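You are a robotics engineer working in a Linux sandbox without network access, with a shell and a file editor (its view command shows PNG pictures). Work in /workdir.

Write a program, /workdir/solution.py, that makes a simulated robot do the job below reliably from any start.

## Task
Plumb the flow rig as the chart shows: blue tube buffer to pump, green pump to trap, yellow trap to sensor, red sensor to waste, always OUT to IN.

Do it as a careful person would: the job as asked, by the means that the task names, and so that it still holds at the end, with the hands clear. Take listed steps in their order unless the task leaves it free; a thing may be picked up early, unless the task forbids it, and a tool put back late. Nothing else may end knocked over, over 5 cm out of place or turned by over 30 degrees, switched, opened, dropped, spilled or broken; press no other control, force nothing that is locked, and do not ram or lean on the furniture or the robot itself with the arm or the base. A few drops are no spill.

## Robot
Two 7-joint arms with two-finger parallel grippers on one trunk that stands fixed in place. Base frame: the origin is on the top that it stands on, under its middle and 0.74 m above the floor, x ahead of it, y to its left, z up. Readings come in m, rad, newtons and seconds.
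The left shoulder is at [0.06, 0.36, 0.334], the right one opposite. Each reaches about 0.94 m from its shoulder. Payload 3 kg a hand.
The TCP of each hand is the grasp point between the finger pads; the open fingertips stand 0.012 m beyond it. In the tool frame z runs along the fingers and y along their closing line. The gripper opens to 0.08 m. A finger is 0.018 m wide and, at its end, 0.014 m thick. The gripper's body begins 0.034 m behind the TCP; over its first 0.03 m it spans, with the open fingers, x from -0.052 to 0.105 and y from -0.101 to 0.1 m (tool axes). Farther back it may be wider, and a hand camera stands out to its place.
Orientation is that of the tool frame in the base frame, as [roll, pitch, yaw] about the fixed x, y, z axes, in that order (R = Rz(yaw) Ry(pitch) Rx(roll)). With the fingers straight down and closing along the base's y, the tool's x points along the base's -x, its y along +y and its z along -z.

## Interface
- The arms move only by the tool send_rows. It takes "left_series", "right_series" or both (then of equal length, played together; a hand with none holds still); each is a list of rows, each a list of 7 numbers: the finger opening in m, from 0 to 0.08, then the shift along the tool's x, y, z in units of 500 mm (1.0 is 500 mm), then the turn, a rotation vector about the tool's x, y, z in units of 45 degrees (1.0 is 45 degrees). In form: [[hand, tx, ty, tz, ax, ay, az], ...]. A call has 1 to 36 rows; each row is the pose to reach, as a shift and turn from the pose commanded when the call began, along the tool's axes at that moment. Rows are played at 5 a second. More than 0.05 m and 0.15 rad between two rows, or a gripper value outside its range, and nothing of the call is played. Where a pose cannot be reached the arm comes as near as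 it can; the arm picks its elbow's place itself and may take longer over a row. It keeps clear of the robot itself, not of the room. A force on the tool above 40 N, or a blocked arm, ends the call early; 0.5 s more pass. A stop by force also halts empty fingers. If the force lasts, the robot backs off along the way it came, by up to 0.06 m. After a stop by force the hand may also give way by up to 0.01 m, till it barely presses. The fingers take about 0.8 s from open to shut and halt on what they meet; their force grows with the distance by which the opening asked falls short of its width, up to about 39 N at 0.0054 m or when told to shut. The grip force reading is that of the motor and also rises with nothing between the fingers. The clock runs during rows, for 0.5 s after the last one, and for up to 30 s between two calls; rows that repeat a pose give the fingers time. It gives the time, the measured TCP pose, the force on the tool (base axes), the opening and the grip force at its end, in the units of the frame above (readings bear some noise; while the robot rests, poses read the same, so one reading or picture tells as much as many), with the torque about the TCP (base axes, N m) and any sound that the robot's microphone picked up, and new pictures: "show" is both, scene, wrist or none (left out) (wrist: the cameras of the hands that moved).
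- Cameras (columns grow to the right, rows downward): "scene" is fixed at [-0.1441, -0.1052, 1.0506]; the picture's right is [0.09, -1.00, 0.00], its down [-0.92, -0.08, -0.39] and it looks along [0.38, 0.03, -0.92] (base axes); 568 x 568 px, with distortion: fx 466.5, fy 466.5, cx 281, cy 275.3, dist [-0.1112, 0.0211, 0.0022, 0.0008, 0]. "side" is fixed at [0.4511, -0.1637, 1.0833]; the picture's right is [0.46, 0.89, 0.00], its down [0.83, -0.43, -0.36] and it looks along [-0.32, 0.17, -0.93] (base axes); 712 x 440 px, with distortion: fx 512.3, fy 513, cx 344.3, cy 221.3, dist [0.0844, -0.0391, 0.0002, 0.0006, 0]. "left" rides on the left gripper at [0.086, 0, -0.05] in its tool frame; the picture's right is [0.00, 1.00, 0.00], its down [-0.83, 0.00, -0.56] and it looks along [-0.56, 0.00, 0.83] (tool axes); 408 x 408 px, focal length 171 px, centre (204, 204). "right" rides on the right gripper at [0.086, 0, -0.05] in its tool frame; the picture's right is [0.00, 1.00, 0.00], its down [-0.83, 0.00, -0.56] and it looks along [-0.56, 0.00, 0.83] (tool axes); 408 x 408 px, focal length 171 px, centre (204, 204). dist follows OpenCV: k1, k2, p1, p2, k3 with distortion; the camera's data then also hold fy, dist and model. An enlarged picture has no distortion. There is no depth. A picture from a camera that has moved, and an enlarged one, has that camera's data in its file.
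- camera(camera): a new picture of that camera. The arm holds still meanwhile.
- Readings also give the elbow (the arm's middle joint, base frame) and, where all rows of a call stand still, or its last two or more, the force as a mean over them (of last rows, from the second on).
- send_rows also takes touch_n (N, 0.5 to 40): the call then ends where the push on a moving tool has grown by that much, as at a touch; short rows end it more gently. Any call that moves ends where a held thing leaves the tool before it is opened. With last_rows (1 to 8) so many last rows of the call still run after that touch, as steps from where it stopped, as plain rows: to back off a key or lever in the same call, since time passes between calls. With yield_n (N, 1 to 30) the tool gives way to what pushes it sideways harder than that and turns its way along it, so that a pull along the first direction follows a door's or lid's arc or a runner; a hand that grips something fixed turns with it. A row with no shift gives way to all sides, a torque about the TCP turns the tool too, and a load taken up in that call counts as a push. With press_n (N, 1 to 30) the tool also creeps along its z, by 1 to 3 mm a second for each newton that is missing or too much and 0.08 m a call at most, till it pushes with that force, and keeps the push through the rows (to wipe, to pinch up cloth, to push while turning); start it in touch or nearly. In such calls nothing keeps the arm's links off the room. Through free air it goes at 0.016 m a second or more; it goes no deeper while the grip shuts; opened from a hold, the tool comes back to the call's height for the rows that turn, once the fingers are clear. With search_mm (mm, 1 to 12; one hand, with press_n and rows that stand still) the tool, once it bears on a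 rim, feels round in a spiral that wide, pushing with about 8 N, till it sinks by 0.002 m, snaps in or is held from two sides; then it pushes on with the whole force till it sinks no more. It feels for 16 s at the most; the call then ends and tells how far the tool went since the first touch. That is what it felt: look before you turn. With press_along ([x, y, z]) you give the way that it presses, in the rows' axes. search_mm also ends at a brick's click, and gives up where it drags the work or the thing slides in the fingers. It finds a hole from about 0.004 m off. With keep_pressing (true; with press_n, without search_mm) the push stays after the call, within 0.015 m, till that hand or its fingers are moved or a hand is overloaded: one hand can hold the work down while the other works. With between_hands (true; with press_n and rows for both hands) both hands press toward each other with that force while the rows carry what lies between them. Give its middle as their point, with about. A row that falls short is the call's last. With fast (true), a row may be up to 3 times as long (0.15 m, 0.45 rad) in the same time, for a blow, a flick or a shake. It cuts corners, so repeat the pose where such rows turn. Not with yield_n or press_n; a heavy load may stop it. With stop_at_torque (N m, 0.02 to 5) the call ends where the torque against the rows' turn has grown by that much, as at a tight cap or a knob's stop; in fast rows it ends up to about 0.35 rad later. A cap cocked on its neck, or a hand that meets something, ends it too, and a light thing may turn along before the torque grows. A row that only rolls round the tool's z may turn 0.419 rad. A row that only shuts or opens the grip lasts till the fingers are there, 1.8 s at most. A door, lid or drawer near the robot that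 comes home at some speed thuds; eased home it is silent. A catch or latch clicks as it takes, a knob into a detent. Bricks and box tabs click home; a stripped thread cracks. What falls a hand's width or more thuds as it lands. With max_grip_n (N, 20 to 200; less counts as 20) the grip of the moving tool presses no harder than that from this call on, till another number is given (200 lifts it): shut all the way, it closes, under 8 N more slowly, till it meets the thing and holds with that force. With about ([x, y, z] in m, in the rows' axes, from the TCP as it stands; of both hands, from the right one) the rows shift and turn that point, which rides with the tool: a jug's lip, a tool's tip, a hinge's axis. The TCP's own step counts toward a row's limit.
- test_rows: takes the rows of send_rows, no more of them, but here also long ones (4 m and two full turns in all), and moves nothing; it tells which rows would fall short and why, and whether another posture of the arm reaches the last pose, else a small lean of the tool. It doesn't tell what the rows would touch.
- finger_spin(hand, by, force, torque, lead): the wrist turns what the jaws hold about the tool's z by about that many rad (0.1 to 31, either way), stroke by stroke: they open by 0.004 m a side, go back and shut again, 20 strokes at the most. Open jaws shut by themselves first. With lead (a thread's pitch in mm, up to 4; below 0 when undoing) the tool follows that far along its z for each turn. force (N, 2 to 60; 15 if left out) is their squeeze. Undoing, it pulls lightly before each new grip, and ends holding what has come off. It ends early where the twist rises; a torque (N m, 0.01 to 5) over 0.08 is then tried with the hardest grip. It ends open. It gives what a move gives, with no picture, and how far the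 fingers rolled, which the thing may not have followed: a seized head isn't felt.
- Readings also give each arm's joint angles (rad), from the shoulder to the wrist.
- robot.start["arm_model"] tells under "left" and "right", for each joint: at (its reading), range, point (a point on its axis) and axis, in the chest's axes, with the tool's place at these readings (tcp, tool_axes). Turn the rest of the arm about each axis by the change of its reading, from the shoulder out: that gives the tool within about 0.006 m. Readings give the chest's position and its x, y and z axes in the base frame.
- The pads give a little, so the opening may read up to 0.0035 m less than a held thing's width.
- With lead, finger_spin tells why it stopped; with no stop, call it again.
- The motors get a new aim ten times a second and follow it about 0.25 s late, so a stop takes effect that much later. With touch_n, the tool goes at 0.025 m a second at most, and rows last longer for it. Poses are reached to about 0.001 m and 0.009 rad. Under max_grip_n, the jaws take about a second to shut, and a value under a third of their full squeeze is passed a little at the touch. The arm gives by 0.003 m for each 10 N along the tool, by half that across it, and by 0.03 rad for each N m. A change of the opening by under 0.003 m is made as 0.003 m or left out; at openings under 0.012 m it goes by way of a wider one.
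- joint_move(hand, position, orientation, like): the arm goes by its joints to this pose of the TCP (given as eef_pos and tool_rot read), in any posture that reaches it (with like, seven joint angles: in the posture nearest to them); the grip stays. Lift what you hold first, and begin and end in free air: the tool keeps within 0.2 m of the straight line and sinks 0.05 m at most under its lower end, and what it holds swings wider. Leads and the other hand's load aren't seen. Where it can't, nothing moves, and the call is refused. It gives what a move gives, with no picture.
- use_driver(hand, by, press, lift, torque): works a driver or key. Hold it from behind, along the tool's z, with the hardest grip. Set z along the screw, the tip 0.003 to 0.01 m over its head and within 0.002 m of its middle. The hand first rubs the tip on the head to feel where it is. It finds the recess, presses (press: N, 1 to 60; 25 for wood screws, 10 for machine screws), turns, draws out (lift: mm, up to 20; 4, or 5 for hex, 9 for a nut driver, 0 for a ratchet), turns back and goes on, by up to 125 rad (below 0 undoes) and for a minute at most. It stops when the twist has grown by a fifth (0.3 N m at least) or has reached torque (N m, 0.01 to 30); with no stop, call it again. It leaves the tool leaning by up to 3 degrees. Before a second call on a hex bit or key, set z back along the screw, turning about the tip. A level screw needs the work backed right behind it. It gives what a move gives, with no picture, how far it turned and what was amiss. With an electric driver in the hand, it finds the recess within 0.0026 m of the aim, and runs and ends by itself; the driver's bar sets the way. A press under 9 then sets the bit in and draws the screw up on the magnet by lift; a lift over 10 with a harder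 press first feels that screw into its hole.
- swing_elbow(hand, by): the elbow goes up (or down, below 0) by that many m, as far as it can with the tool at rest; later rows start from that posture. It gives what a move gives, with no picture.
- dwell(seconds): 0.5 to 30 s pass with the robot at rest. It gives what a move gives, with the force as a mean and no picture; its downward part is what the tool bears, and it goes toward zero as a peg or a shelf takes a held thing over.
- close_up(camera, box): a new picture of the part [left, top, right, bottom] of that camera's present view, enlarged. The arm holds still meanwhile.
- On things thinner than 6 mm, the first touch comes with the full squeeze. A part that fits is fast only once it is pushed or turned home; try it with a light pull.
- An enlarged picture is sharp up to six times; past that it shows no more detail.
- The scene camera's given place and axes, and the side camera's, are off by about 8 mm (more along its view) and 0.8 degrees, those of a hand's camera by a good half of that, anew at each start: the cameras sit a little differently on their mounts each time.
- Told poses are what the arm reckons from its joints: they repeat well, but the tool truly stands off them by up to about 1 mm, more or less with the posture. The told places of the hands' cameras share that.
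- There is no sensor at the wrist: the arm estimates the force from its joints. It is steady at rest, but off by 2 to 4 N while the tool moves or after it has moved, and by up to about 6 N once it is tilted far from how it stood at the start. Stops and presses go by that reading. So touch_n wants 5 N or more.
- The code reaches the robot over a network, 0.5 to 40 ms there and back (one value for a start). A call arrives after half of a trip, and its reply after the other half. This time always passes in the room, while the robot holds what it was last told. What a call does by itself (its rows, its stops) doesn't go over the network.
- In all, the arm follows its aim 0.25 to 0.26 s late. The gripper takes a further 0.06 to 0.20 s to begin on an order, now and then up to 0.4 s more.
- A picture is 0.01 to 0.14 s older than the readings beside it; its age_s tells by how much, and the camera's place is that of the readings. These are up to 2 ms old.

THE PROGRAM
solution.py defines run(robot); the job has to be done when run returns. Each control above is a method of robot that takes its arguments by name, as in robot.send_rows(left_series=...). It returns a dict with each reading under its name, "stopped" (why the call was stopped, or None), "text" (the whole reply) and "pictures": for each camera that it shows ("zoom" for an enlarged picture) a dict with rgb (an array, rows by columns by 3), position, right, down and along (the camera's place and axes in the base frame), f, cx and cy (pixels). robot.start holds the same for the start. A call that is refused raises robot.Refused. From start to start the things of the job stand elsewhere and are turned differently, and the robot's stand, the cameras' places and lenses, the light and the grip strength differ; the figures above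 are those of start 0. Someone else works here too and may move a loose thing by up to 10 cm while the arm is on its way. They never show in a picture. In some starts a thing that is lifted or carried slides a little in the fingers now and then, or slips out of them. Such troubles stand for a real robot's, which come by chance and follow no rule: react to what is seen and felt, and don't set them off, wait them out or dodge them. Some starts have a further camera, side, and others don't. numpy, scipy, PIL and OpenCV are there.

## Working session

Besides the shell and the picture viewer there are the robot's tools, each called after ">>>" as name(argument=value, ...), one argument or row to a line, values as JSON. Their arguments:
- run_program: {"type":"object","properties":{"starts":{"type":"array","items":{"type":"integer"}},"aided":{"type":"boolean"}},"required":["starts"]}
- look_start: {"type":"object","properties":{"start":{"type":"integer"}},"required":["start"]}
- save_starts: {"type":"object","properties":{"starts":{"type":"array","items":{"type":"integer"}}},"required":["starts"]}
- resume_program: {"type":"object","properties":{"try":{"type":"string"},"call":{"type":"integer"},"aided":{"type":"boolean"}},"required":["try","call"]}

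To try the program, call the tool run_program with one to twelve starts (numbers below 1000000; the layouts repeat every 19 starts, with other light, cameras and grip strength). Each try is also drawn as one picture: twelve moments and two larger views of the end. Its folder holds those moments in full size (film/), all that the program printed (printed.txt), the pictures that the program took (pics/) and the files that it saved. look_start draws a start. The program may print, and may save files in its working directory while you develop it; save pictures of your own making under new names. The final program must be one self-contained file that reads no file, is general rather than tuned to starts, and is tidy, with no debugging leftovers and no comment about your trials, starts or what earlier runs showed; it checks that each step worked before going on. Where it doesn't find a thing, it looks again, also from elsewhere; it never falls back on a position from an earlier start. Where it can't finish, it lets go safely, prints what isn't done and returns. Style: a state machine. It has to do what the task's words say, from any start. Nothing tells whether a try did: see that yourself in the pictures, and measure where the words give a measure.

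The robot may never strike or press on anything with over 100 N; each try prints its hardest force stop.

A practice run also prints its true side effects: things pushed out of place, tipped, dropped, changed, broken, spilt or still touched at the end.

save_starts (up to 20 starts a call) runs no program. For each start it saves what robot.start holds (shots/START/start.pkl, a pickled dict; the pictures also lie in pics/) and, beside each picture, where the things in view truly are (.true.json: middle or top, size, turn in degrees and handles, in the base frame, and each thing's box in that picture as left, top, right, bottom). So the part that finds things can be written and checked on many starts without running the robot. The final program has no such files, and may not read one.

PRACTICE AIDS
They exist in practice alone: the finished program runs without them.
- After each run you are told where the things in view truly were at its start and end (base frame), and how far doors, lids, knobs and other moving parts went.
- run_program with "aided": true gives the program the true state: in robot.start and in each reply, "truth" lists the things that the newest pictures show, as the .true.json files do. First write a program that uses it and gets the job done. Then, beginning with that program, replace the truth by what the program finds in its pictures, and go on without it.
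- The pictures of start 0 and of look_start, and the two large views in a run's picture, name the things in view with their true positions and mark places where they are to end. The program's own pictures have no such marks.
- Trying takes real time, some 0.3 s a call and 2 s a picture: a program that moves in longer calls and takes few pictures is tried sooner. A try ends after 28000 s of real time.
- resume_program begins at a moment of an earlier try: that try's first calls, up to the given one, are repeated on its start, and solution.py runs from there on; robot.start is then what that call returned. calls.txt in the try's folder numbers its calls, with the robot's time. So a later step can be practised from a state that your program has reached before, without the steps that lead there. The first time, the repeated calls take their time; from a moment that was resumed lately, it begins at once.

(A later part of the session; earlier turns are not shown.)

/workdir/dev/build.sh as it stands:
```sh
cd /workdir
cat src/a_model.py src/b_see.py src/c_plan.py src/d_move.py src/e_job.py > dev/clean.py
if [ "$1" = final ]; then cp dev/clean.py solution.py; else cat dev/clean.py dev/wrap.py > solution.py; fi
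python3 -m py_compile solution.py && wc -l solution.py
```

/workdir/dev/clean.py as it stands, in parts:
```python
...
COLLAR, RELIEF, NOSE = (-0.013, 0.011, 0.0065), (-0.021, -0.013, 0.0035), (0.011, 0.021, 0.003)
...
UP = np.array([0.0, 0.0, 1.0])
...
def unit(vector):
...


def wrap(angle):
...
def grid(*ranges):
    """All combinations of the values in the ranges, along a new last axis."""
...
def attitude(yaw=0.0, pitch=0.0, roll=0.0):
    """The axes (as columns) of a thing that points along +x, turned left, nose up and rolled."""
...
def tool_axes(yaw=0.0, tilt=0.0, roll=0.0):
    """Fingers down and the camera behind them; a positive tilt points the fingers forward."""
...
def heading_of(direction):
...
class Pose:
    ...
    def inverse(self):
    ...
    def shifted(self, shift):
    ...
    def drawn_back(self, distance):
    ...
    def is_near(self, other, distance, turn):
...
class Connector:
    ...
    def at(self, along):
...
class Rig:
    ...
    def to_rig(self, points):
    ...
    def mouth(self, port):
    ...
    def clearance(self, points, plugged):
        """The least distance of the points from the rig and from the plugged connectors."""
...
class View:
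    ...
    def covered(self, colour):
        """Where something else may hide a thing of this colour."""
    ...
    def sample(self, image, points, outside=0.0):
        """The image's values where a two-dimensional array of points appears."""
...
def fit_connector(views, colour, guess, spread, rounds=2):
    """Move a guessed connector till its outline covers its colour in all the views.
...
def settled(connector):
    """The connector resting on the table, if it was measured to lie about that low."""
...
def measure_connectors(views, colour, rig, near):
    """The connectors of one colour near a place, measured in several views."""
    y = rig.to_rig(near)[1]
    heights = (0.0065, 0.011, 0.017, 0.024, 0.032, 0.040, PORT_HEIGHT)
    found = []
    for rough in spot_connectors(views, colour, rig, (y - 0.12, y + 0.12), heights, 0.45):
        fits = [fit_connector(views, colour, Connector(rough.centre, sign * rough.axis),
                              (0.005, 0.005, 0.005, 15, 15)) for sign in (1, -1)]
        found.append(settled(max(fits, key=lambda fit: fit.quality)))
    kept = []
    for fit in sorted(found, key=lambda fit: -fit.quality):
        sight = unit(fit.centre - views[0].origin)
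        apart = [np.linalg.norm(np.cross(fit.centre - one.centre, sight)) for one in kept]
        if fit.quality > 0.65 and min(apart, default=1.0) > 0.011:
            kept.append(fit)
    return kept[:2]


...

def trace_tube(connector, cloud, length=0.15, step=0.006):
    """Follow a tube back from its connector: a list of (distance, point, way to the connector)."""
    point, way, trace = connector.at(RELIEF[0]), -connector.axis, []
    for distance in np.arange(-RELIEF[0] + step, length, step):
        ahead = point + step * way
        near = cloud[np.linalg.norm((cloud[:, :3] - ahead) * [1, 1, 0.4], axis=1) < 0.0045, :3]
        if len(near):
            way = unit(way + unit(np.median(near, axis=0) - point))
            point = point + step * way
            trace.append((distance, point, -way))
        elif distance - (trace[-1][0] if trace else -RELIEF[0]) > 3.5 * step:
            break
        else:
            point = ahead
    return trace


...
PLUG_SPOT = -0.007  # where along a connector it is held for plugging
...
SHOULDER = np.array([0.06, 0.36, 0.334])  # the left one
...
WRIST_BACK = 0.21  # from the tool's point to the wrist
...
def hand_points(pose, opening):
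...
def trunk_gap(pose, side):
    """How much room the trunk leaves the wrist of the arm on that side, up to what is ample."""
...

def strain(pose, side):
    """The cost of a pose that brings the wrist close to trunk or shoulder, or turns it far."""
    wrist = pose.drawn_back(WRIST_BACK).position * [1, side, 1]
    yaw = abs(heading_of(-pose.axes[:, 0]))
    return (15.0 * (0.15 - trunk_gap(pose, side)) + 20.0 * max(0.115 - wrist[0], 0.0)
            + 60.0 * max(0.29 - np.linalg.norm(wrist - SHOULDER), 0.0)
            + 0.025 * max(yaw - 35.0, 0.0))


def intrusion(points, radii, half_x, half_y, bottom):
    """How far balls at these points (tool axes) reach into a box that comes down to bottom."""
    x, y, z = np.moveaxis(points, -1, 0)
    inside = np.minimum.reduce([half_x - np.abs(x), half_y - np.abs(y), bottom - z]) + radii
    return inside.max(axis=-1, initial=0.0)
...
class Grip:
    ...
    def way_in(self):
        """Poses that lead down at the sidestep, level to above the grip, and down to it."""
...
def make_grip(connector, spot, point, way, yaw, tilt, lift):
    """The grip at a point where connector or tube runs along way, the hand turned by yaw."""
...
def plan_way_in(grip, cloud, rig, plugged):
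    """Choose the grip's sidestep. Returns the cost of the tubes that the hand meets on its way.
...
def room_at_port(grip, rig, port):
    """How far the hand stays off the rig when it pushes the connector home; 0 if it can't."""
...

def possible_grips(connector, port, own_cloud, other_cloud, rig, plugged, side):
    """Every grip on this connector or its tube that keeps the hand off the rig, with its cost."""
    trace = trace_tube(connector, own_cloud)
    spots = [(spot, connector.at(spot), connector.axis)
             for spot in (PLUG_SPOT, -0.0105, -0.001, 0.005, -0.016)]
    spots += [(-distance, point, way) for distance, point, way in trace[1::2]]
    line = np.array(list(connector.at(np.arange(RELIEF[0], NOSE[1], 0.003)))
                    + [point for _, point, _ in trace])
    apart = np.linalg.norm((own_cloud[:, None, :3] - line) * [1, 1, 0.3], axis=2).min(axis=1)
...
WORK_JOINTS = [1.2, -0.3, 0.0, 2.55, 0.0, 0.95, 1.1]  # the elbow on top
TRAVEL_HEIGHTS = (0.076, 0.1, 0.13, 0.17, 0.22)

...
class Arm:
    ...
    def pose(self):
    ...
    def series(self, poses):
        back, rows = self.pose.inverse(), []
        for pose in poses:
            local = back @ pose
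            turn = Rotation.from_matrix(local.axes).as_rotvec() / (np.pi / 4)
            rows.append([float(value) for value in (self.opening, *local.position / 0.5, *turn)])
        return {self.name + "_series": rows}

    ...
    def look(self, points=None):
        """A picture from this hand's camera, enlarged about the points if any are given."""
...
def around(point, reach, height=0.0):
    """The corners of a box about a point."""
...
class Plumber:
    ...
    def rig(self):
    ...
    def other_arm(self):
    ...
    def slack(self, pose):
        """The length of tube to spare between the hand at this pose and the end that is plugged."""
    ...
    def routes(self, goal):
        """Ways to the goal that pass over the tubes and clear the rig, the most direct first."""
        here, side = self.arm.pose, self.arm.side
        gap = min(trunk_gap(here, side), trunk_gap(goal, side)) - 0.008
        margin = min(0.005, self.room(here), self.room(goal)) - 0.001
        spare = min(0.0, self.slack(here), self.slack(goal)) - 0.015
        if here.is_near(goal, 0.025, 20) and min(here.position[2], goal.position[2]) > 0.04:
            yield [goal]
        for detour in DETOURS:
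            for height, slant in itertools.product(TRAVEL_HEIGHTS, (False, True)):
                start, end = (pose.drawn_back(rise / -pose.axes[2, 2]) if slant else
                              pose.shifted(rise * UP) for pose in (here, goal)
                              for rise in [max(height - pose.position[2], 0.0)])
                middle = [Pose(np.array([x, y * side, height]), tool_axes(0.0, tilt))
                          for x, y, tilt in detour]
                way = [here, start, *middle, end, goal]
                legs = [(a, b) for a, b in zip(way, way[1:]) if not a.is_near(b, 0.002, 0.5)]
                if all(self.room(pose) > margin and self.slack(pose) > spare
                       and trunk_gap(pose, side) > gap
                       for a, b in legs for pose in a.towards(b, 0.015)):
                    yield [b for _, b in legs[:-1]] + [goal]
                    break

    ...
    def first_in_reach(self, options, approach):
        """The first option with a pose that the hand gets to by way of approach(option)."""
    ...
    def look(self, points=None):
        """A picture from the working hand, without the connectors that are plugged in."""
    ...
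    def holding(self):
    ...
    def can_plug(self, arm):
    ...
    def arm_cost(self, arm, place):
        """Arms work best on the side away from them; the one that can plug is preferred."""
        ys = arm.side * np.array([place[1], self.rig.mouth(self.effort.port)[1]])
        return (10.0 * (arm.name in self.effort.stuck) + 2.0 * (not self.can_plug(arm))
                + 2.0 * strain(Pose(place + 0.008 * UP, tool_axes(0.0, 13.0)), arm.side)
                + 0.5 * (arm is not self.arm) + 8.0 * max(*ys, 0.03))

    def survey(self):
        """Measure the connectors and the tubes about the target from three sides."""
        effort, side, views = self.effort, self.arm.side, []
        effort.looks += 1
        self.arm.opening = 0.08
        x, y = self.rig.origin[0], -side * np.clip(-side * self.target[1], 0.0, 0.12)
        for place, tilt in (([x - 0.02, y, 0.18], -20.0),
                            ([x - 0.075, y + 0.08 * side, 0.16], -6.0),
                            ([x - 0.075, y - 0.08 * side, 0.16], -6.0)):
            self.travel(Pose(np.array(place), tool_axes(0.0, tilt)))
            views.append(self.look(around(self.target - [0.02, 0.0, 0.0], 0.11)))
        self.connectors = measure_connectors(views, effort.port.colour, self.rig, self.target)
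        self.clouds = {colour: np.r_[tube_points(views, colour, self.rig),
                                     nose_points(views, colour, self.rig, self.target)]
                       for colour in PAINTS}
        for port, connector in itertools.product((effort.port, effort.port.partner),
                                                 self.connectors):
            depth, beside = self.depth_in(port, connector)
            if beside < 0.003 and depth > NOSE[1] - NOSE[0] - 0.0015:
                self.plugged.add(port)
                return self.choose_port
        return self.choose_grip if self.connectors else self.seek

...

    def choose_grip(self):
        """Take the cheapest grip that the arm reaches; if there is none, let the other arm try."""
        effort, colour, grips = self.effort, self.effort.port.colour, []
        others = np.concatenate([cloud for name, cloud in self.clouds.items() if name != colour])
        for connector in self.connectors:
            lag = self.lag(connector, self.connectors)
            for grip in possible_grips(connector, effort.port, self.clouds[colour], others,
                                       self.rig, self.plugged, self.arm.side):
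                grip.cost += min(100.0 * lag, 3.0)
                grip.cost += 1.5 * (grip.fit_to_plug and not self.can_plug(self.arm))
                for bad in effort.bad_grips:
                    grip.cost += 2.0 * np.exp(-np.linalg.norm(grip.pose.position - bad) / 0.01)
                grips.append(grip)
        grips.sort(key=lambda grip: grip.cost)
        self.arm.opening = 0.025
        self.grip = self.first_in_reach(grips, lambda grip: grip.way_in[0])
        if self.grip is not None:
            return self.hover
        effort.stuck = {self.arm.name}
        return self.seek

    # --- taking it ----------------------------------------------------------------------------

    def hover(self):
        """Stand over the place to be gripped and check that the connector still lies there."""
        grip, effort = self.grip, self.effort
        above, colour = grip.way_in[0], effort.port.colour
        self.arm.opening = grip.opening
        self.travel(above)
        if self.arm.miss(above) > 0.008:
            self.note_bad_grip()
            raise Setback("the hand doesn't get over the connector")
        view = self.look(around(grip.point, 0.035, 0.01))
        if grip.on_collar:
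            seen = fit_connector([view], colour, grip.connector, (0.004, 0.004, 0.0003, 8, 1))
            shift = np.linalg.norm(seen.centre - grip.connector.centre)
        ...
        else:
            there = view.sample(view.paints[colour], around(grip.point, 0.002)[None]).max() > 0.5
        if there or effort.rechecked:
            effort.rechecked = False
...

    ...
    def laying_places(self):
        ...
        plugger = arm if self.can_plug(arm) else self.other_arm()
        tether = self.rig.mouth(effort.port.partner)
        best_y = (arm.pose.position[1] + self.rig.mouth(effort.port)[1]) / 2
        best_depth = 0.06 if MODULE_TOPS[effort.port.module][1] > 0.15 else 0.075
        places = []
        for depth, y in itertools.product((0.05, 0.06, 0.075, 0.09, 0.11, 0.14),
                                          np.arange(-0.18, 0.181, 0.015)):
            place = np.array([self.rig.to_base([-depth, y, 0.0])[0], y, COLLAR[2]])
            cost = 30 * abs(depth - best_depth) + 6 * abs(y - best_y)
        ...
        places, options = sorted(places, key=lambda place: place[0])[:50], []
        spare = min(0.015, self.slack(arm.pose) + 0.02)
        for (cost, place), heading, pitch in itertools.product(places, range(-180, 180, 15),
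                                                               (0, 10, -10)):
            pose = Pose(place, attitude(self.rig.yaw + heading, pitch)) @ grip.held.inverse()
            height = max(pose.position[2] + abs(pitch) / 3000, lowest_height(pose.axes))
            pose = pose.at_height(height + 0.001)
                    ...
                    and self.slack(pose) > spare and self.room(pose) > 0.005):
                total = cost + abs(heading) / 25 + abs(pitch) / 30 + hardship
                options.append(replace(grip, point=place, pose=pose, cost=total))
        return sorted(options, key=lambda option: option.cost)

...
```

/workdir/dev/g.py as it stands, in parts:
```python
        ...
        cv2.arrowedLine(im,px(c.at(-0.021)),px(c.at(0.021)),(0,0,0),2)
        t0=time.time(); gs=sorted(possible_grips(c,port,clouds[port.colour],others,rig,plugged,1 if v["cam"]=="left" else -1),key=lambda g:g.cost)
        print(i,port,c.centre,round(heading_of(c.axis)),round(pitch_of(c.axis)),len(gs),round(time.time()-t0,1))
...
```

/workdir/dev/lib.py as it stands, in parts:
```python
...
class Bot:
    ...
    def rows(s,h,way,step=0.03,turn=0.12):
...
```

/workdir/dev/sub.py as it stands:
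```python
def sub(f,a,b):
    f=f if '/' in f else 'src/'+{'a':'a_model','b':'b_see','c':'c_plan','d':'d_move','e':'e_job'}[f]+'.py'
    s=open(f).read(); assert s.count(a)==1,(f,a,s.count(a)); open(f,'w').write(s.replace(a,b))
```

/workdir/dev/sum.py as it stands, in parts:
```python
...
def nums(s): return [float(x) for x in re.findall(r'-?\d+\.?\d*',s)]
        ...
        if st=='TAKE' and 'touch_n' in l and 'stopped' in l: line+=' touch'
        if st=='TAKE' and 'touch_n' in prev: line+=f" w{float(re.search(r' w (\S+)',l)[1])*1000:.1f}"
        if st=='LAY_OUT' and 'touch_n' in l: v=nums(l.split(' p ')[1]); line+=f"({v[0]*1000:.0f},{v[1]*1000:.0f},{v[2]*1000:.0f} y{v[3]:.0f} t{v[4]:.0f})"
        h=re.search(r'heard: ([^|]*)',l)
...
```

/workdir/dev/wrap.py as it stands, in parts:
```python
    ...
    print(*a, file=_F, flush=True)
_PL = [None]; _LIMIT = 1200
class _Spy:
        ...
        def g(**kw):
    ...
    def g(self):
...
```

View /workdir/v/a.png

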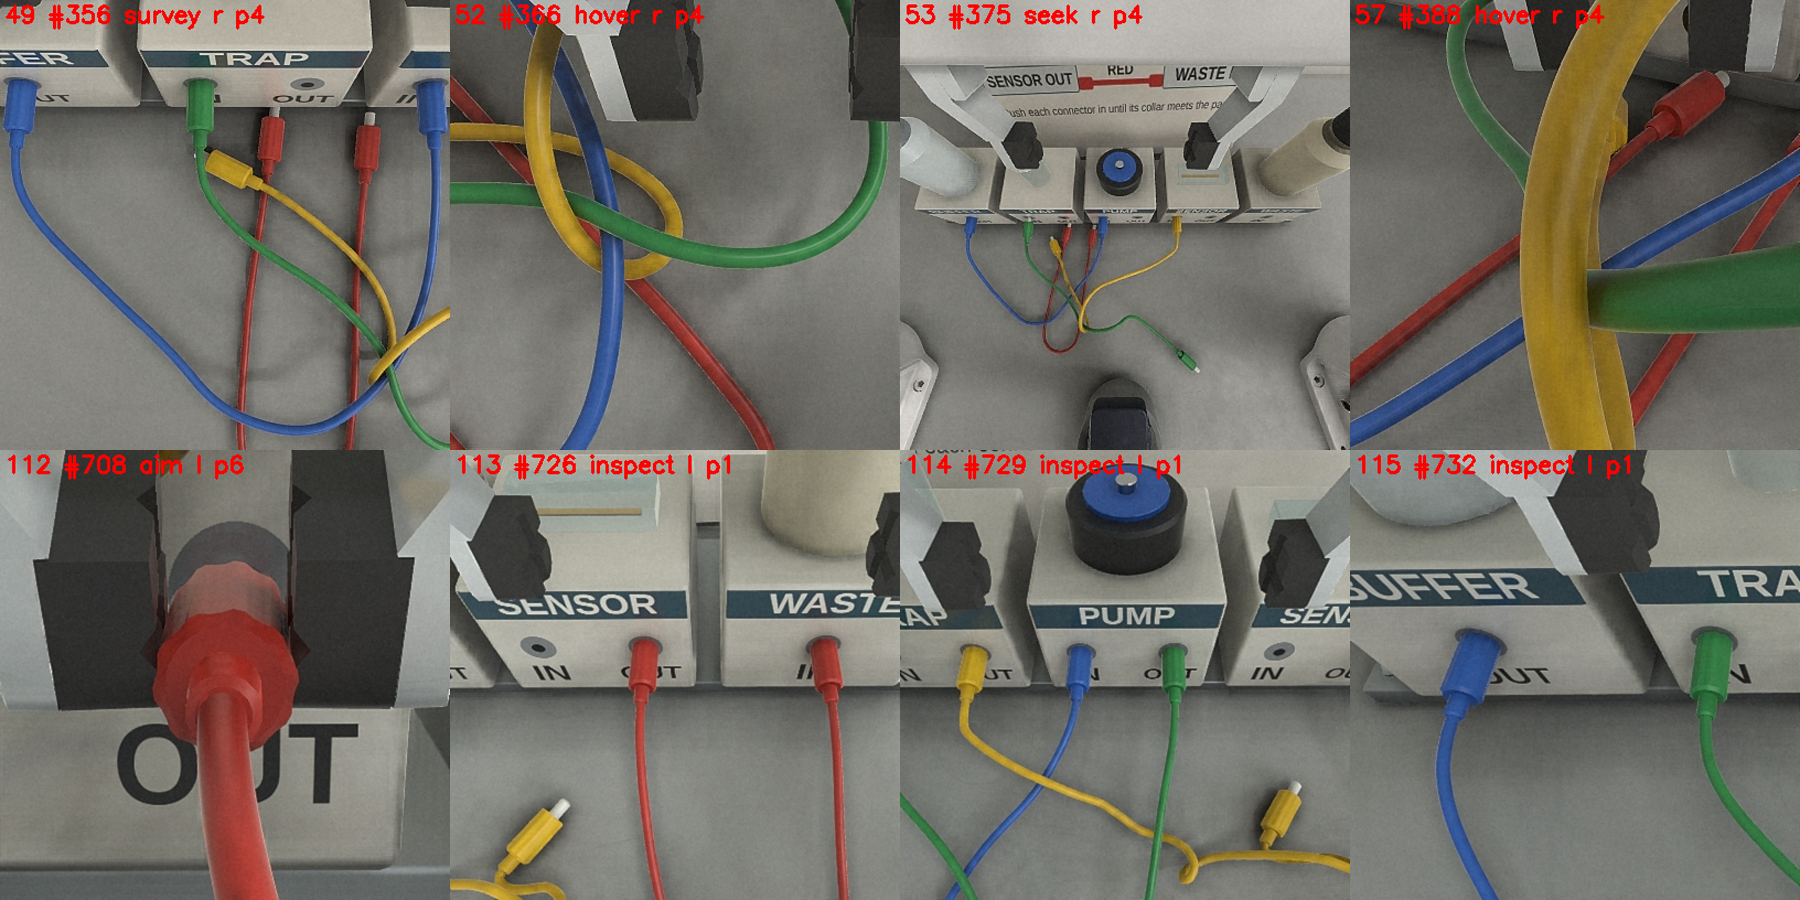

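```bash
cd /workdir && cp -r src src_024 && python3 - <<'E'
exec(open('dev/sub.py').read())
s=open('src/b_see.py').read()
i=s.index('def trace_tube')
s=s[:i]+'''def trace_tube(connector, cloud, length=0.21, step=0.006):
    """Follow a tube back from its connector, also across short stretches where it is hidden.

    Returns a list of (distance along the tube, point, way to the connector)."""
    cloud, flatten = cloud[cloud[:, 3] < 0.005, :3], np.array([1.0, 1.0, 0.4])  # heights are rough
    points, distances = list(connector.at([COLLAR[0], RELIEF[0]])), [-COLLAR[0], -RELIEF[0]]
    while len(cloud) and distances[-1] < length:
        offsets = (cloud - points[-1]) * flatten
        spans = np.linalg.norm(offsets, axis=1) + 1e-9
        ahead = offsets @ unit((points[-1] - points[-2]) * flatten) / spans
        costs = np.where((spans > step) & (ahead > 0.2), spans * (4.0 - 3.0 * ahead), np.inf)
        if costs.min() > 0.05:
            break
        near = np.linalg.norm(offsets - offsets[costs.argmin()], axis=1) < 0.003
        points.append(np.median(cloud[near], axis=0))
        distances.append(distances[-1] + np.linalg.norm(points[-1] - points[-2]))
    return [(distance, point, unit(before - after)) for distance, before, point, after
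            in zip(distances[2:], points[1:], points[2:], points[3:])]

'''
open('src/b_see.py','w').write(s)
sub('b','''        fits = [fit_connector(views, colour, Connector(rough.centre, sign * rough.axis),
                              (0.005, 0.005, 0.005, 15, 15)) for sign in (1, -1)]
        found.append(settled(max(fits, key=lambda fit: fit.quality)))
''','''        fits = [rough]
        for sign in (1, -1, -1):  # nose and tail are easily mistaken for each other
            guess = Connector(fits[-1].centre, sign * fits[-1].axis)
            fits.append(fit_connector(views, colour, guess, (0.005, 0.005, 0.005, 15, 15)))
        found.append(settled(max(fits[1:], key=lambda fit: fit.quality)))
''')
sub('c','''def strain(pose, side):
    """The cost of a pose that brings the wrist close to trunk or shoulder, or turns it far."""
    wrist = pose.drawn_back(WRIST_BACK).position * [1, side, 1]
    yaw = abs(heading_of(-pose.axes[:, 0]))
    return (15.0 * (0.15 - trunk_gap(pose, side)) + 20.0 * max(0.115 - wrist[0], 0.0)
            + 60.0 * max(0.29 - np.linalg.norm(wrist - SHOULDER), 0.0)
            + 0.025 * max(yaw - 35.0, 0.0))
''','''def strain(pose, side):
    """The cost of a pose near the limits of the arm on that side; infinite well beyond them."""
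    wrist, hand = (pose.drawn_back(back).position * [1, side, 1] for back in (WRIST_BACK, 0.11))
    yaw = side * heading_of(-pose.axes[:, 0])
    leeway = min(np.linalg.norm(wrist - SHOULDER) - 0.27,  # the elbow folds no further
                 np.linalg.norm((hand - SHOULDER * [1, -1, 1])[:2]) - 0.195,  # the other arm's foot
                 np.linalg.norm(hand[:2]) - 0.13,  # the trunk
                 wrist[0] + 0.4 * wrist[1] - 0.0018 * yaw - 0.02)  # the hand turns no further
    if leeway < -0.04:
        return np.inf
    return (60.0 * max(0.025 - leeway, 0.0) + 15.0 * (0.15 - trunk_gap(pose, side))
            + 0.015 * max(abs(yaw) - 35.0, 0.0))
''')
s=open('src/c_plan.py').read()
i=s.index('def possible_grips')
s=s[:i]+'''def arcs_to_cross(point, port, clouds, rig, plugged):
    """Over how many plugged tubes a thing lifted here is carried on its way out to the port.

    The tube behind it passes under those, so it would get wound round them."""
    count = 0
    for other in plugged:
        low, high = sorted(rig.mouth(end)[1] for end in (other, other.partner))
        if other.kind == "IN" and other.partner in plugged and not low < rig.mouth(port)[1] < high:
            cloud = clouds[other.colour]
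            abreast = cloud[np.abs(cloud[:, 1] - point[1]) < 0.01, 0]
            count += abreast.min() < point[0] if len(abreast) else low < point[1] < high
    return count


def grips_at(connector, spot, point, way, port, cloud, rig, plugged):
    """Every grip at one place that keeps the hand off the rig, with its cost."""
    manners = [(tilt, 0.007) for tilt in (-28.0, -15.0, 0.0, 13.0)]  # tilt and lift
    skews = (-45, -30, -15, 0, 15, 30, 45)
    if spot > RELIEF[0]:
        manners += [(tilt, 0.009) for tilt in (7.0, 18.0, 22.0, 26.0, 30.0)] + [(0.0, 0.0103)]
        skews = range(-40, 41, 10)
    for flip, skew, (tilt, lift) in itertools.product((0, 180), skews, manners):
        yaw = wrap(heading_of(way) + flip + skew)
        if abs(yaw) > 115:
            continue
        grip = make_grip(connector, spot, point, way, yaw, tilt, lift)
        room = rig.clearance(hand_points(grip.pose, grip.opening), plugged)
        if room < 0.003:
            continue
        spare = room_at_port(grip, rig, port) if lift < 0.01 else 0.0
        grip.fit_to_plug = spare > 0.004 and (spot == PLUG_SPOT or abs(skew) < 15)
        grip.cost += plan_way_in(grip, cloud, rig, plugged) + 0.06 * max(abs(skew) - 30, 0)
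        grip.cost += 100 * max(0.007 - room, 0) + 0.004 * abs(tilt - 13.0) + (lift > 0.01)
        grip.cost += 40 * abs(spot - PLUG_SPOT) if grip.on_collar else 2.0 - 15 * spot
        grip.cost += 60 * max(0.0075 - spare, 0.0) + 0.08 * max(grip.lean - 27.0, 0.0)
        grip.cost += 1.2 * (not grip.fit_to_plug) + 2.0 * (not grip.facing)
        yield grip


def possible_grips(connector, port, clouds, rig, plugged):
    """The grips on this connector and along its tube."""
    own = clouds[port.colour]
    others = [cloud for colour, cloud in clouds.items() if colour != port.colour]
    trace = [(-distance, point, way) for distance, point, way in trace_tube(connector, own)]
    body = [(spot, connector.at(spot), connector.axis)
            for spot in (PLUG_SPOT, -0.0105, -0.001, 0.005, -0.016, -0.021, 0.011, 0.017)]
    for spot, point, way in body[:5] + trace[::2]:
        line = np.array([place for along, place, _ in body + trace if abs(along - spot) < 0.06])
        apart = np.linalg.norm((own[:, None, :3] - line) * [1, 1, 0.3], axis=2).min(axis=1)
        cloud = np.concatenate([own[apart > 0.007], *others])
        yield from grips_at(connector, spot, point, way, port, cloud, rig, plugged)

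'''
open('src/c_plan.py','w').write(s)
sub('d','TRAVEL_HEIGHTS = (0.076, 0.1, 0.13, 0.17, 0.22)','TRAVEL_HEIGHTS = (0.076, 0.11, 0.14, 0.18, 0.22)  # the lowest only with a tube in the hand')
sub('d','''            rows.append([float(value) for value in (self.opening, *local.position / 0.5, *turn)])
''','''            among_tubes = self.opening == 0.08 and pose.position[2] < 0.1  # don't spread there
            opening = min(self.width, 0.08) if among_tubes else self.opening
            rows.append([float(value) for value in (opening, *local.position / 0.5, *turn)])
''')
sub('e','''            for height, slant in itertools.product(TRAVEL_HEIGHTS, (False, True)):
''','''            for height, slant in itertools.product(heights, (False, True)):
''')
sub('e','''        if here.is_near(goal, 0.025, 20) and''','''        heights = TRAVEL_HEIGHTS if self.holding() else TRAVEL_HEIGHTS[1:]
        if here.is_near(goal, 0.025, 20) and''')
sub('e','''        return (10.0 * (arm.name in self.effort.stuck) + 2.0 * (not self.can_plug(arm))
                + 2.0 * strain(Pose(place + 0.008 * UP, tool_axes(0.0, 13.0)), arm.side)
''','''        hardship = strain(Pose(place + 0.008 * UP, tool_axes(0.0, 13.0)), arm.side)
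        return (20.0 * (arm.name in self.effort.stuck) + 2.0 * (not self.can_plug(arm))
                + 2.0 * min(hardship, 4.0)
''')
sub('e','''        for place, tilt in (([x - 0.02, y, 0.18], -20.0),''','''        area = around(np.array([min(self.target[0] - 0.02, x - 0.11), self.target[1], 0.0]), 0.135)
        for place, tilt in (([x - 0.02, y, 0.18], -20.0),''')
sub('e','views.append(self.look(around(self.target - [0.02, 0.0, 0.0], 0.11)))','views.append(self.look(area))')
s=open('src/e_job.py').read()
i=s.index('    def choose_grip'); j=s.index('    # --- taking it')
s=s[:i]+'''    def ranked_grips(self, grips, arm):
        """The grips that this arm may reach, with what they cost it, the cheapest first."""
        ranked = [replace(grip, cost=grip.cost + strain(grip.pose, arm.side)
                          + 1.5 * (grip.fit_to_plug and not self.can_plug(arm))) for grip in grips]
        return sorted((grip for grip in ranked if grip.cost < np.inf), key=lambda grip: grip.cost)

    def choose_grip(self):
        """Take the cheapest grip that the arm reaches, unless the other arm has a better one."""
        effort, grips, scene = self.effort, [], (self.clouds, self.rig, self.plugged)
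        for connector in self.connectors:
            lag = self.lag(connector, self.connectors)
            for grip in possible_grips(connector, effort.port, *scene):
                arcs = arcs_to_cross(grip.point, effort.port, *scene)
                grip.cost += min(100.0 * lag, 3.0) + 5.0 * arcs / (1 + len(effort.used_spots))
                for bad in effort.bad_grips:
                    grip.cost += 2.0 * np.exp(-np.linalg.norm(grip.pose.position - bad) / 0.01)
                grips.append(grip)
        own, other = (self.ranked_grips(grips, arm) for arm in (self.arm, self.other_arm()))
        if other and not effort.stuck:
            own = [grip for grip in own if grip.cost < other[0].cost + 1.2]
        self.arm.opening = 0.025
        self.grip = self.first_in_reach(own, lambda grip: grip.way_in[0])
        if self.grip is not None:
            return self.hover
        effort.stuck = {self.arm.name}
        return self.seek

'''+s[j:]
open('src/e_job.py','w').write(s)
sub('e','''            there = view.sample(view.paints[colour], around(grip.point, 0.002)[None]).max() > 0.5
''','''            patch = grip.point + grid(*[np.linspace(-0.005, 0.005, 5)] * 2, [0.0])[:, :, 0]
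            there = view.sample(view.paints[colour] + view.covered(colour), patch).max() > 0.5
''')
sub('e','''        tether = self.rig.mouth(effort.port.partner)
        best_y = (arm.pose.position[1] + self.rig.mouth(effort.port)[1]) / 2
''','''        tether, goal = self.rig.mouth(effort.port.partner), self.rig.mouth(effort.port)[1]
        best_y = (arm.pose.position[1] + goal) / 2
        if grip.spot < -0.05:  # a long end trails behind the hand
            best_y = goal + np.sign(goal - grip.connector.centre[1]) * 0.8 * (-grip.spot - 0.05)
''')
sub('e','np.arange(-0.18, 0.181, 0.015)):\n            place','np.arange(-0.21, 0.211, 0.015)):\n            place')
sub('e','''        spare = min(0.015, self.slack(arm.pose) + 0.02)
''','''        spare = min(0.015, self.slack(arm.pose) + 0.02)
        hand = grip.held.inverse().shifted([max(-grip.spot - 0.1, 0.0), 0.0, 0.0])
''')
sub('e','''            pose = Pose(place, attitude(self.rig.yaw + heading, pitch)) @ grip.held.inverse()
''','''            pose = Pose(place, attitude(self.rig.yaw + heading, pitch)) @ hand
''')
sub('e','''                total = cost + abs(heading) / 25 + abs(pitch) / 30 + hardship
''','''                needed = 0.04 + 0.1 * np.sin(np.radians(min(abs(heading), 180 - abs(heading)) - 25))
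                total = cost + abs(heading) / 25 + abs(pitch) / 30 + hardship
                total += 60 * max(needed + self.rig.to_rig(place)[0], 0.0)  # room to grip it again
''')
sub('dev/g.py','''possible_grips(c,port,clouds[port.colour],others,rig,plugged,1 if v["cam"]=="left" else -1),key=lambda g:g.cost)''','''[replace(g,cost=g.cost+strain(g.pose,1 if v["cam"]=="left" else -1)+5*arcs_to_cross(g.point,port,clouds,rig,plugged)) for g in possible_grips(c,port,clouds,rig,plugged)],key=lambda g:g.cost)
        for d,p,w in trace_tube(c,clouds[port.colour]): cv2.line(im,px(p),px(p+0.005*w),(0,0,0),2)
        if gs: cv2.circle(im,px(gs[0].point),14,(255,0,255),2)''')
E
sh dev/build.sh; awk 'length>100' dev/clean.py; python3 dev/g.py 024_start30 56 70 | cut -c1-150; cp v/a.png v/b.png; python3 dev/g.py 024_start34 104 22 | cut -c1-150; cp v/a.png v/c.png; python3 dev/g.py 024_start31 43 49 | cut -c1-150;  python3 -c "
import cv2,numpy as np; cv2.imwrite('v/a.png',np.vstack([cv2.imread('v/b.png'),cv2.imread('v/c.png'),cv2.imread('v/a.png')]))"
```

```text
1670 solution.py
56 red tube in WASTE IN [ 0.192 -0.06   0.006] -69 0 60 0.3
     -0.007 [ 0.189 -0.053  0.016] yaw -29 tilt 26 cost 3.6 side [-14.508 -26.258] strain 0.92 True
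     -0.007 [ 0.189 -0.053  0.016] yaw -29 tilt 30 cost 5.09 side [-14.508 -26.258] strain 1.47 True
     -0.001 [ 0.191 -0.059  0.015] yaw -39 tilt 22 cost 4.21 side [ -5.085 -19.03 ] strain 0.36 False
     0.005 [ 0.194 -0.064  0.016] yaw -39 tilt 26 cost 4.59 side [-11.309 -14.004] strain 0.48 False
     -0.056 [ 0.173 -0.008  0.015] yaw -41 tilt 13 cost 14.83 side [-13.924  -3.759] strain 0.26 False
     -0.056 [ 0.173 -0.008  0.013] yaw -41 tilt 0 cost 14.84 side [-11.857 -13.543] strain 0.09 False
56 red tube in WASTE IN [ 0.269 -0.007  0.006] -46 0 12 0.2
     -0.089 [0.213 0.058 0.019] yaw -14 tilt 13 cost 20.99 side [0. 0.] strain 0.0 False
     -0.089 [0.213 0.058 0.019] yaw 1 tilt 13 cost 22.64 side [7.917 6.109] strain 0.0 False
70 red tube in SENSOR OUT [0.269 0.014 0.009] -43 -18 8 0.1
     -0.046 [0.234 0.039 0.031] yaw -16 tilt 13 cost 22.4 side [ 3.284 11.542] strain 0.0 False
     -0.061 [0.22  0.041 0.037] yaw -11 tilt 0 cost 26.05 side [10.213 10.183] strain 0.0 False
104 yellow tube in TRAP OUT [0.257 0.137 0.008] 31 8 0 0.1
22 blue tube in PUMP IN [0.218 0.089 0.006] -112 0 302 0.3
     -0.007 [0.221 0.095 0.015] yaw 28 tilt 22 cost 5.26 side [0. 0.] strain 0.0 False
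     -0.007 [0.221 0.095 0.015] yaw 28 tilt 18 cost 5.4 side [0. 0.] strain 0.0 False
     -0.123 [0.16  0.149 0.017] yaw -3 tilt 0 cost 5.54 side [0. 0.] strain 0.0 False
     -0.109 [0.174 0.148 0.017] yaw -20 tilt 0 cost 5.71 side [0. 0.] strain 0.0 False
43 yellow tube in SENSOR IN [0.216 0.184 0.006] -5 0 381 0.4
     -0.007 [0.209 0.184 0.015] yaw -5 tilt 7 cost 5.6 side [ 7.453 -6.667] strain 0.0 True
     -0.007 [0.209 0.184 0.015] yaw -15 tilt 7 cost 5.8 side [ 6.182 -7.86 ] strain 0.04 True
     -0.011 [0.205 0.185 0.013] yaw -5 tilt 0 cost 7.15 side [ 7.453 -6.667] strain 0.0 False
     -0.007 [0.209 0.184 0.013] yaw -5 tilt 0 cost 7.21 side [ 7.453 -6.667] strain 0.0 False
     -0.08 [0.136 0.192 0.016] yaw -22 tilt -28 cost 5.39 side [0. 0.] strain 0.0 False
     -0.064 [0.152 0.19  0.015] yaw -19 tilt -15 cost 5.74 side [-5.559  8.313] strain 0.3 False
43 yellow tube in SENSOR IN [0.211 0.134 0.006] -6 0 388 0.4
     -0.011 [0.2   0.135 0.015] yaw -16 tilt 7 cost 13.58 side [-10.59  21.63] strain 0.0 True
     -0.011 [0.2   0.135 0.015] yaw -6 tilt 7 cost 13.81 side [-14.185  19.462] strain 0.0 True
     -0.016 [0.195 0.135 0.017] yaw 4 tilt 0 cost 9.24 side [-1.863 23.928] strain 0.0 False
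     -0.016 [0.195 0.135 0.015] yaw -6 tilt 7 cost 9.6 side [ 2.32  23.888] strain 0.0 False
     -0.122 [0.09  0.144 0.016] yaw -33 tilt -28 cost 6.37 side [0. 0.] strain 0.0 False
     -0.122 [0.09  0.144 0.015] yaw -33 tilt -15 cost 7.16 side [0. 0.] strain 0.84 False
49 yellow tube in TRAP OUT [0.246 0.125 0.007] 62 -5 61 0.3
     -0.114 [0.175 0.044 0.015] yaw 7 tilt 0 cost 10.87 side [30.247 15.909] strain 0.0 False
     -0.128 [0.164 0.04  0.016] yaw -9 tilt -28 cost 11.13 side [-36.403 -24.47 ] strain 0.0 False
```

View /workdir/v/a.png

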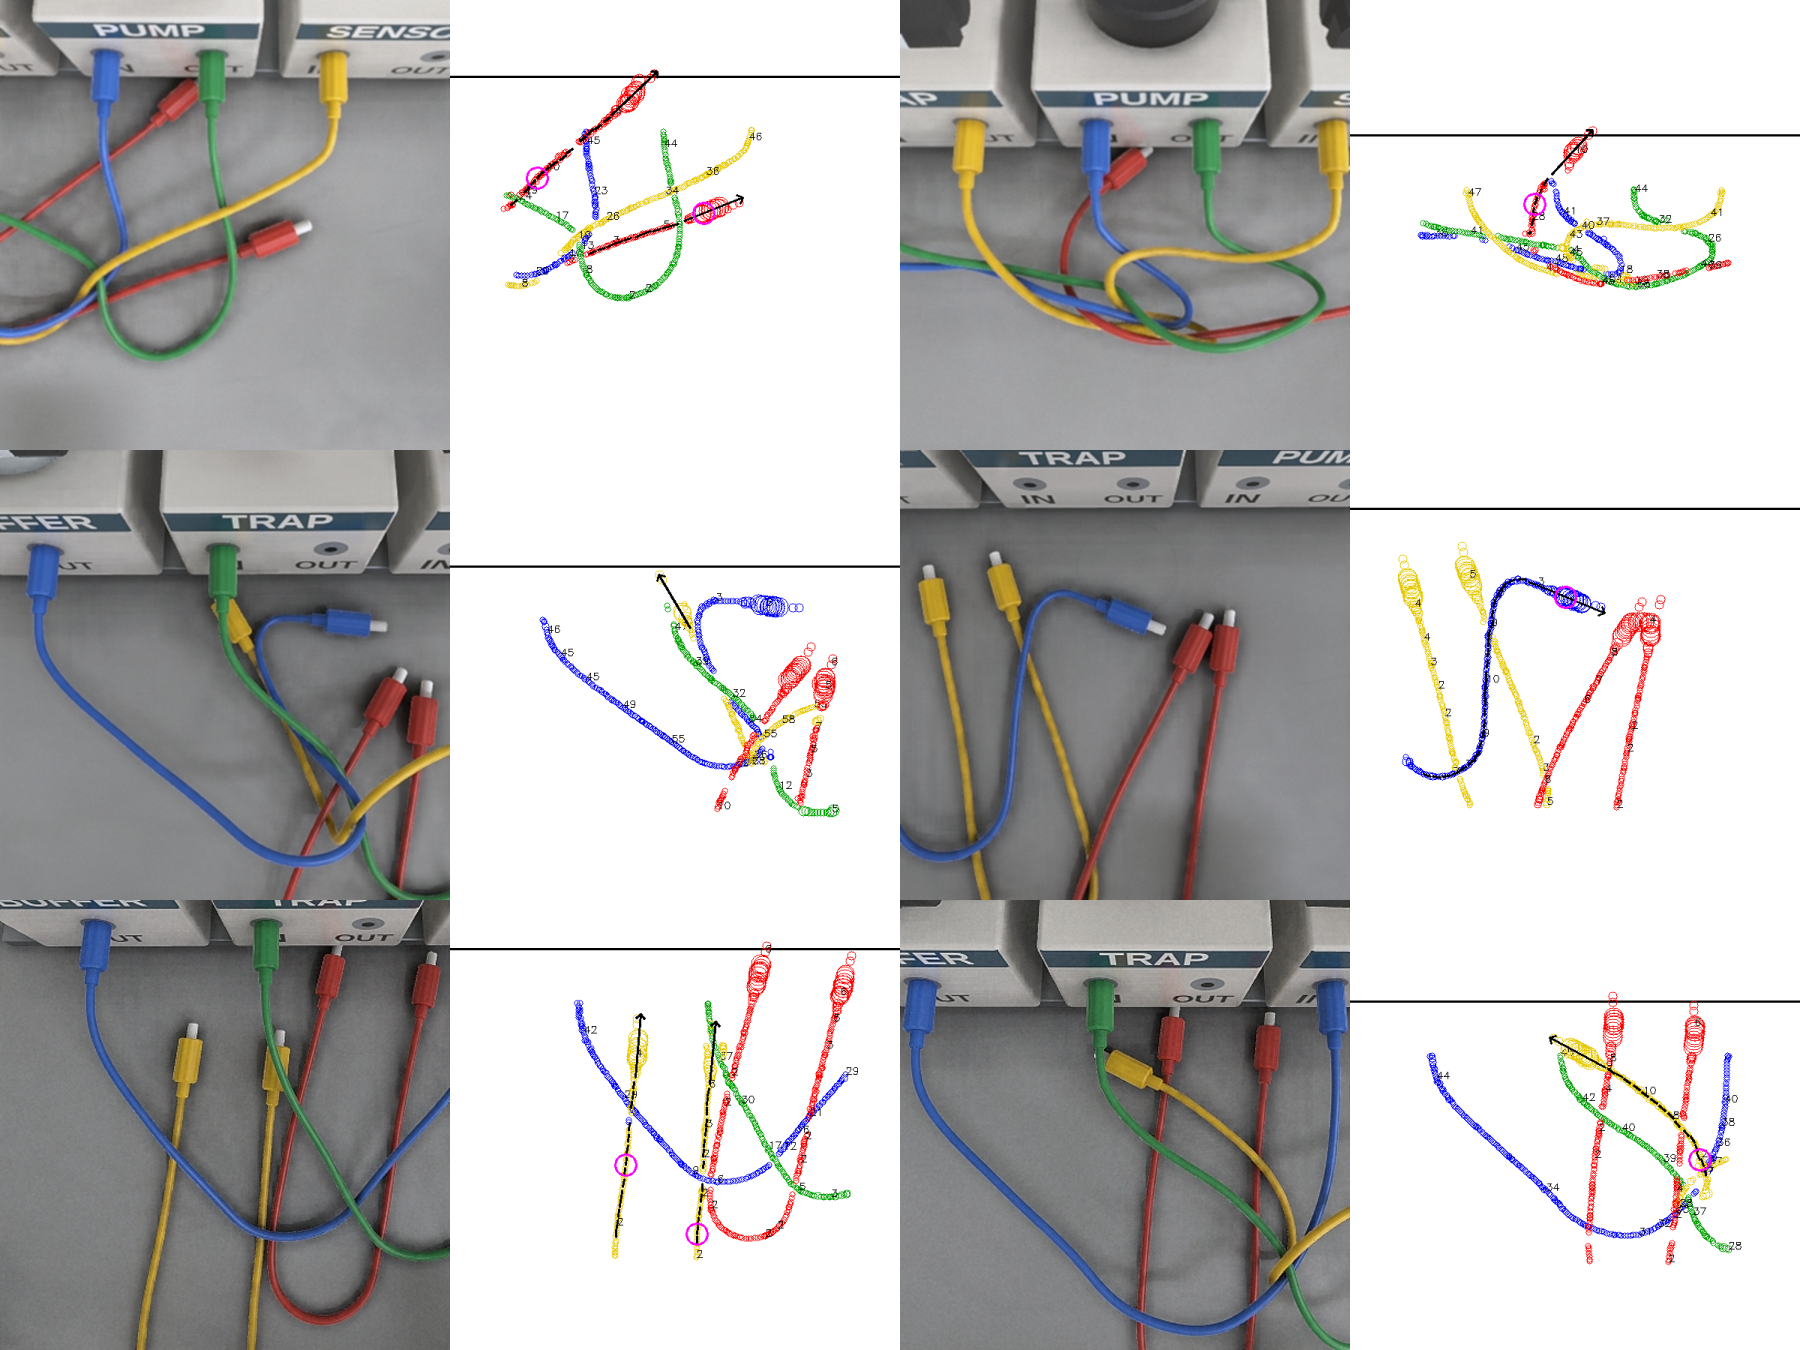

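```bash
cd /workdir && python3 - <<'E'
exec(open('dev/sub.py').read())
sub('b','costs.min() > 0.05','costs.min() > 0.08')
sub('dev/wrap.py','_LIMIT = 1200','_LIMIT = 1400')
# tidy the summary tool: only the last pose of a lay-out, only one width
s=open('dev/sum.py').read()
s=s.replace("""        if st=='TAKE' and 'touch_n' in prev: line+=""","""        if st=='TAKE' and 'touch_n' in prev and ' w' not in line[line.rfind(' G('):]: line+=""")
s=s.replace("""v=nums(l.split(' p ')[1]); line+=f"(""","""v=nums(l.split(' p ')[1]); line=line[:line.rfind(' L')+2]+''.join(re.findall(r' <[^>]*>',line[line.rfind(' L'):]))+f"(""")
open('dev/sum.py','w').write(s)
E
sh dev/build.sh;  python3 dev/g.py 024_start30 70 | cut -c1-150;python3 dev/g.py 024_start34 104 | cut -c1-150
```

```text
1670 solution.py
70 red tube in SENSOR OUT [0.269 0.014 0.009] -43 -18 8 0.1
     -0.046 [0.234 0.039 0.031] yaw -16 tilt 13 cost 22.4 side [ 3.284 11.542] strain 0.0 False
     -0.061 [0.22  0.041 0.037] yaw -11 tilt 0 cost 26.05 side [10.213 10.183] strain 0.0 False
104 yellow tube in TRAP OUT [0.257 0.137 0.008] 31 8 78 0.2
     -0.086 [0.186 0.101 0.015] yaw 25 tilt 13 cost 7.62 side [ 34.571 -16.758] strain 0.09 False
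     -0.086 [0.186 0.101 0.015] yaw 25 tilt -15 cost 9.49 side [-10.324  21.666] strain 0.0 False
```

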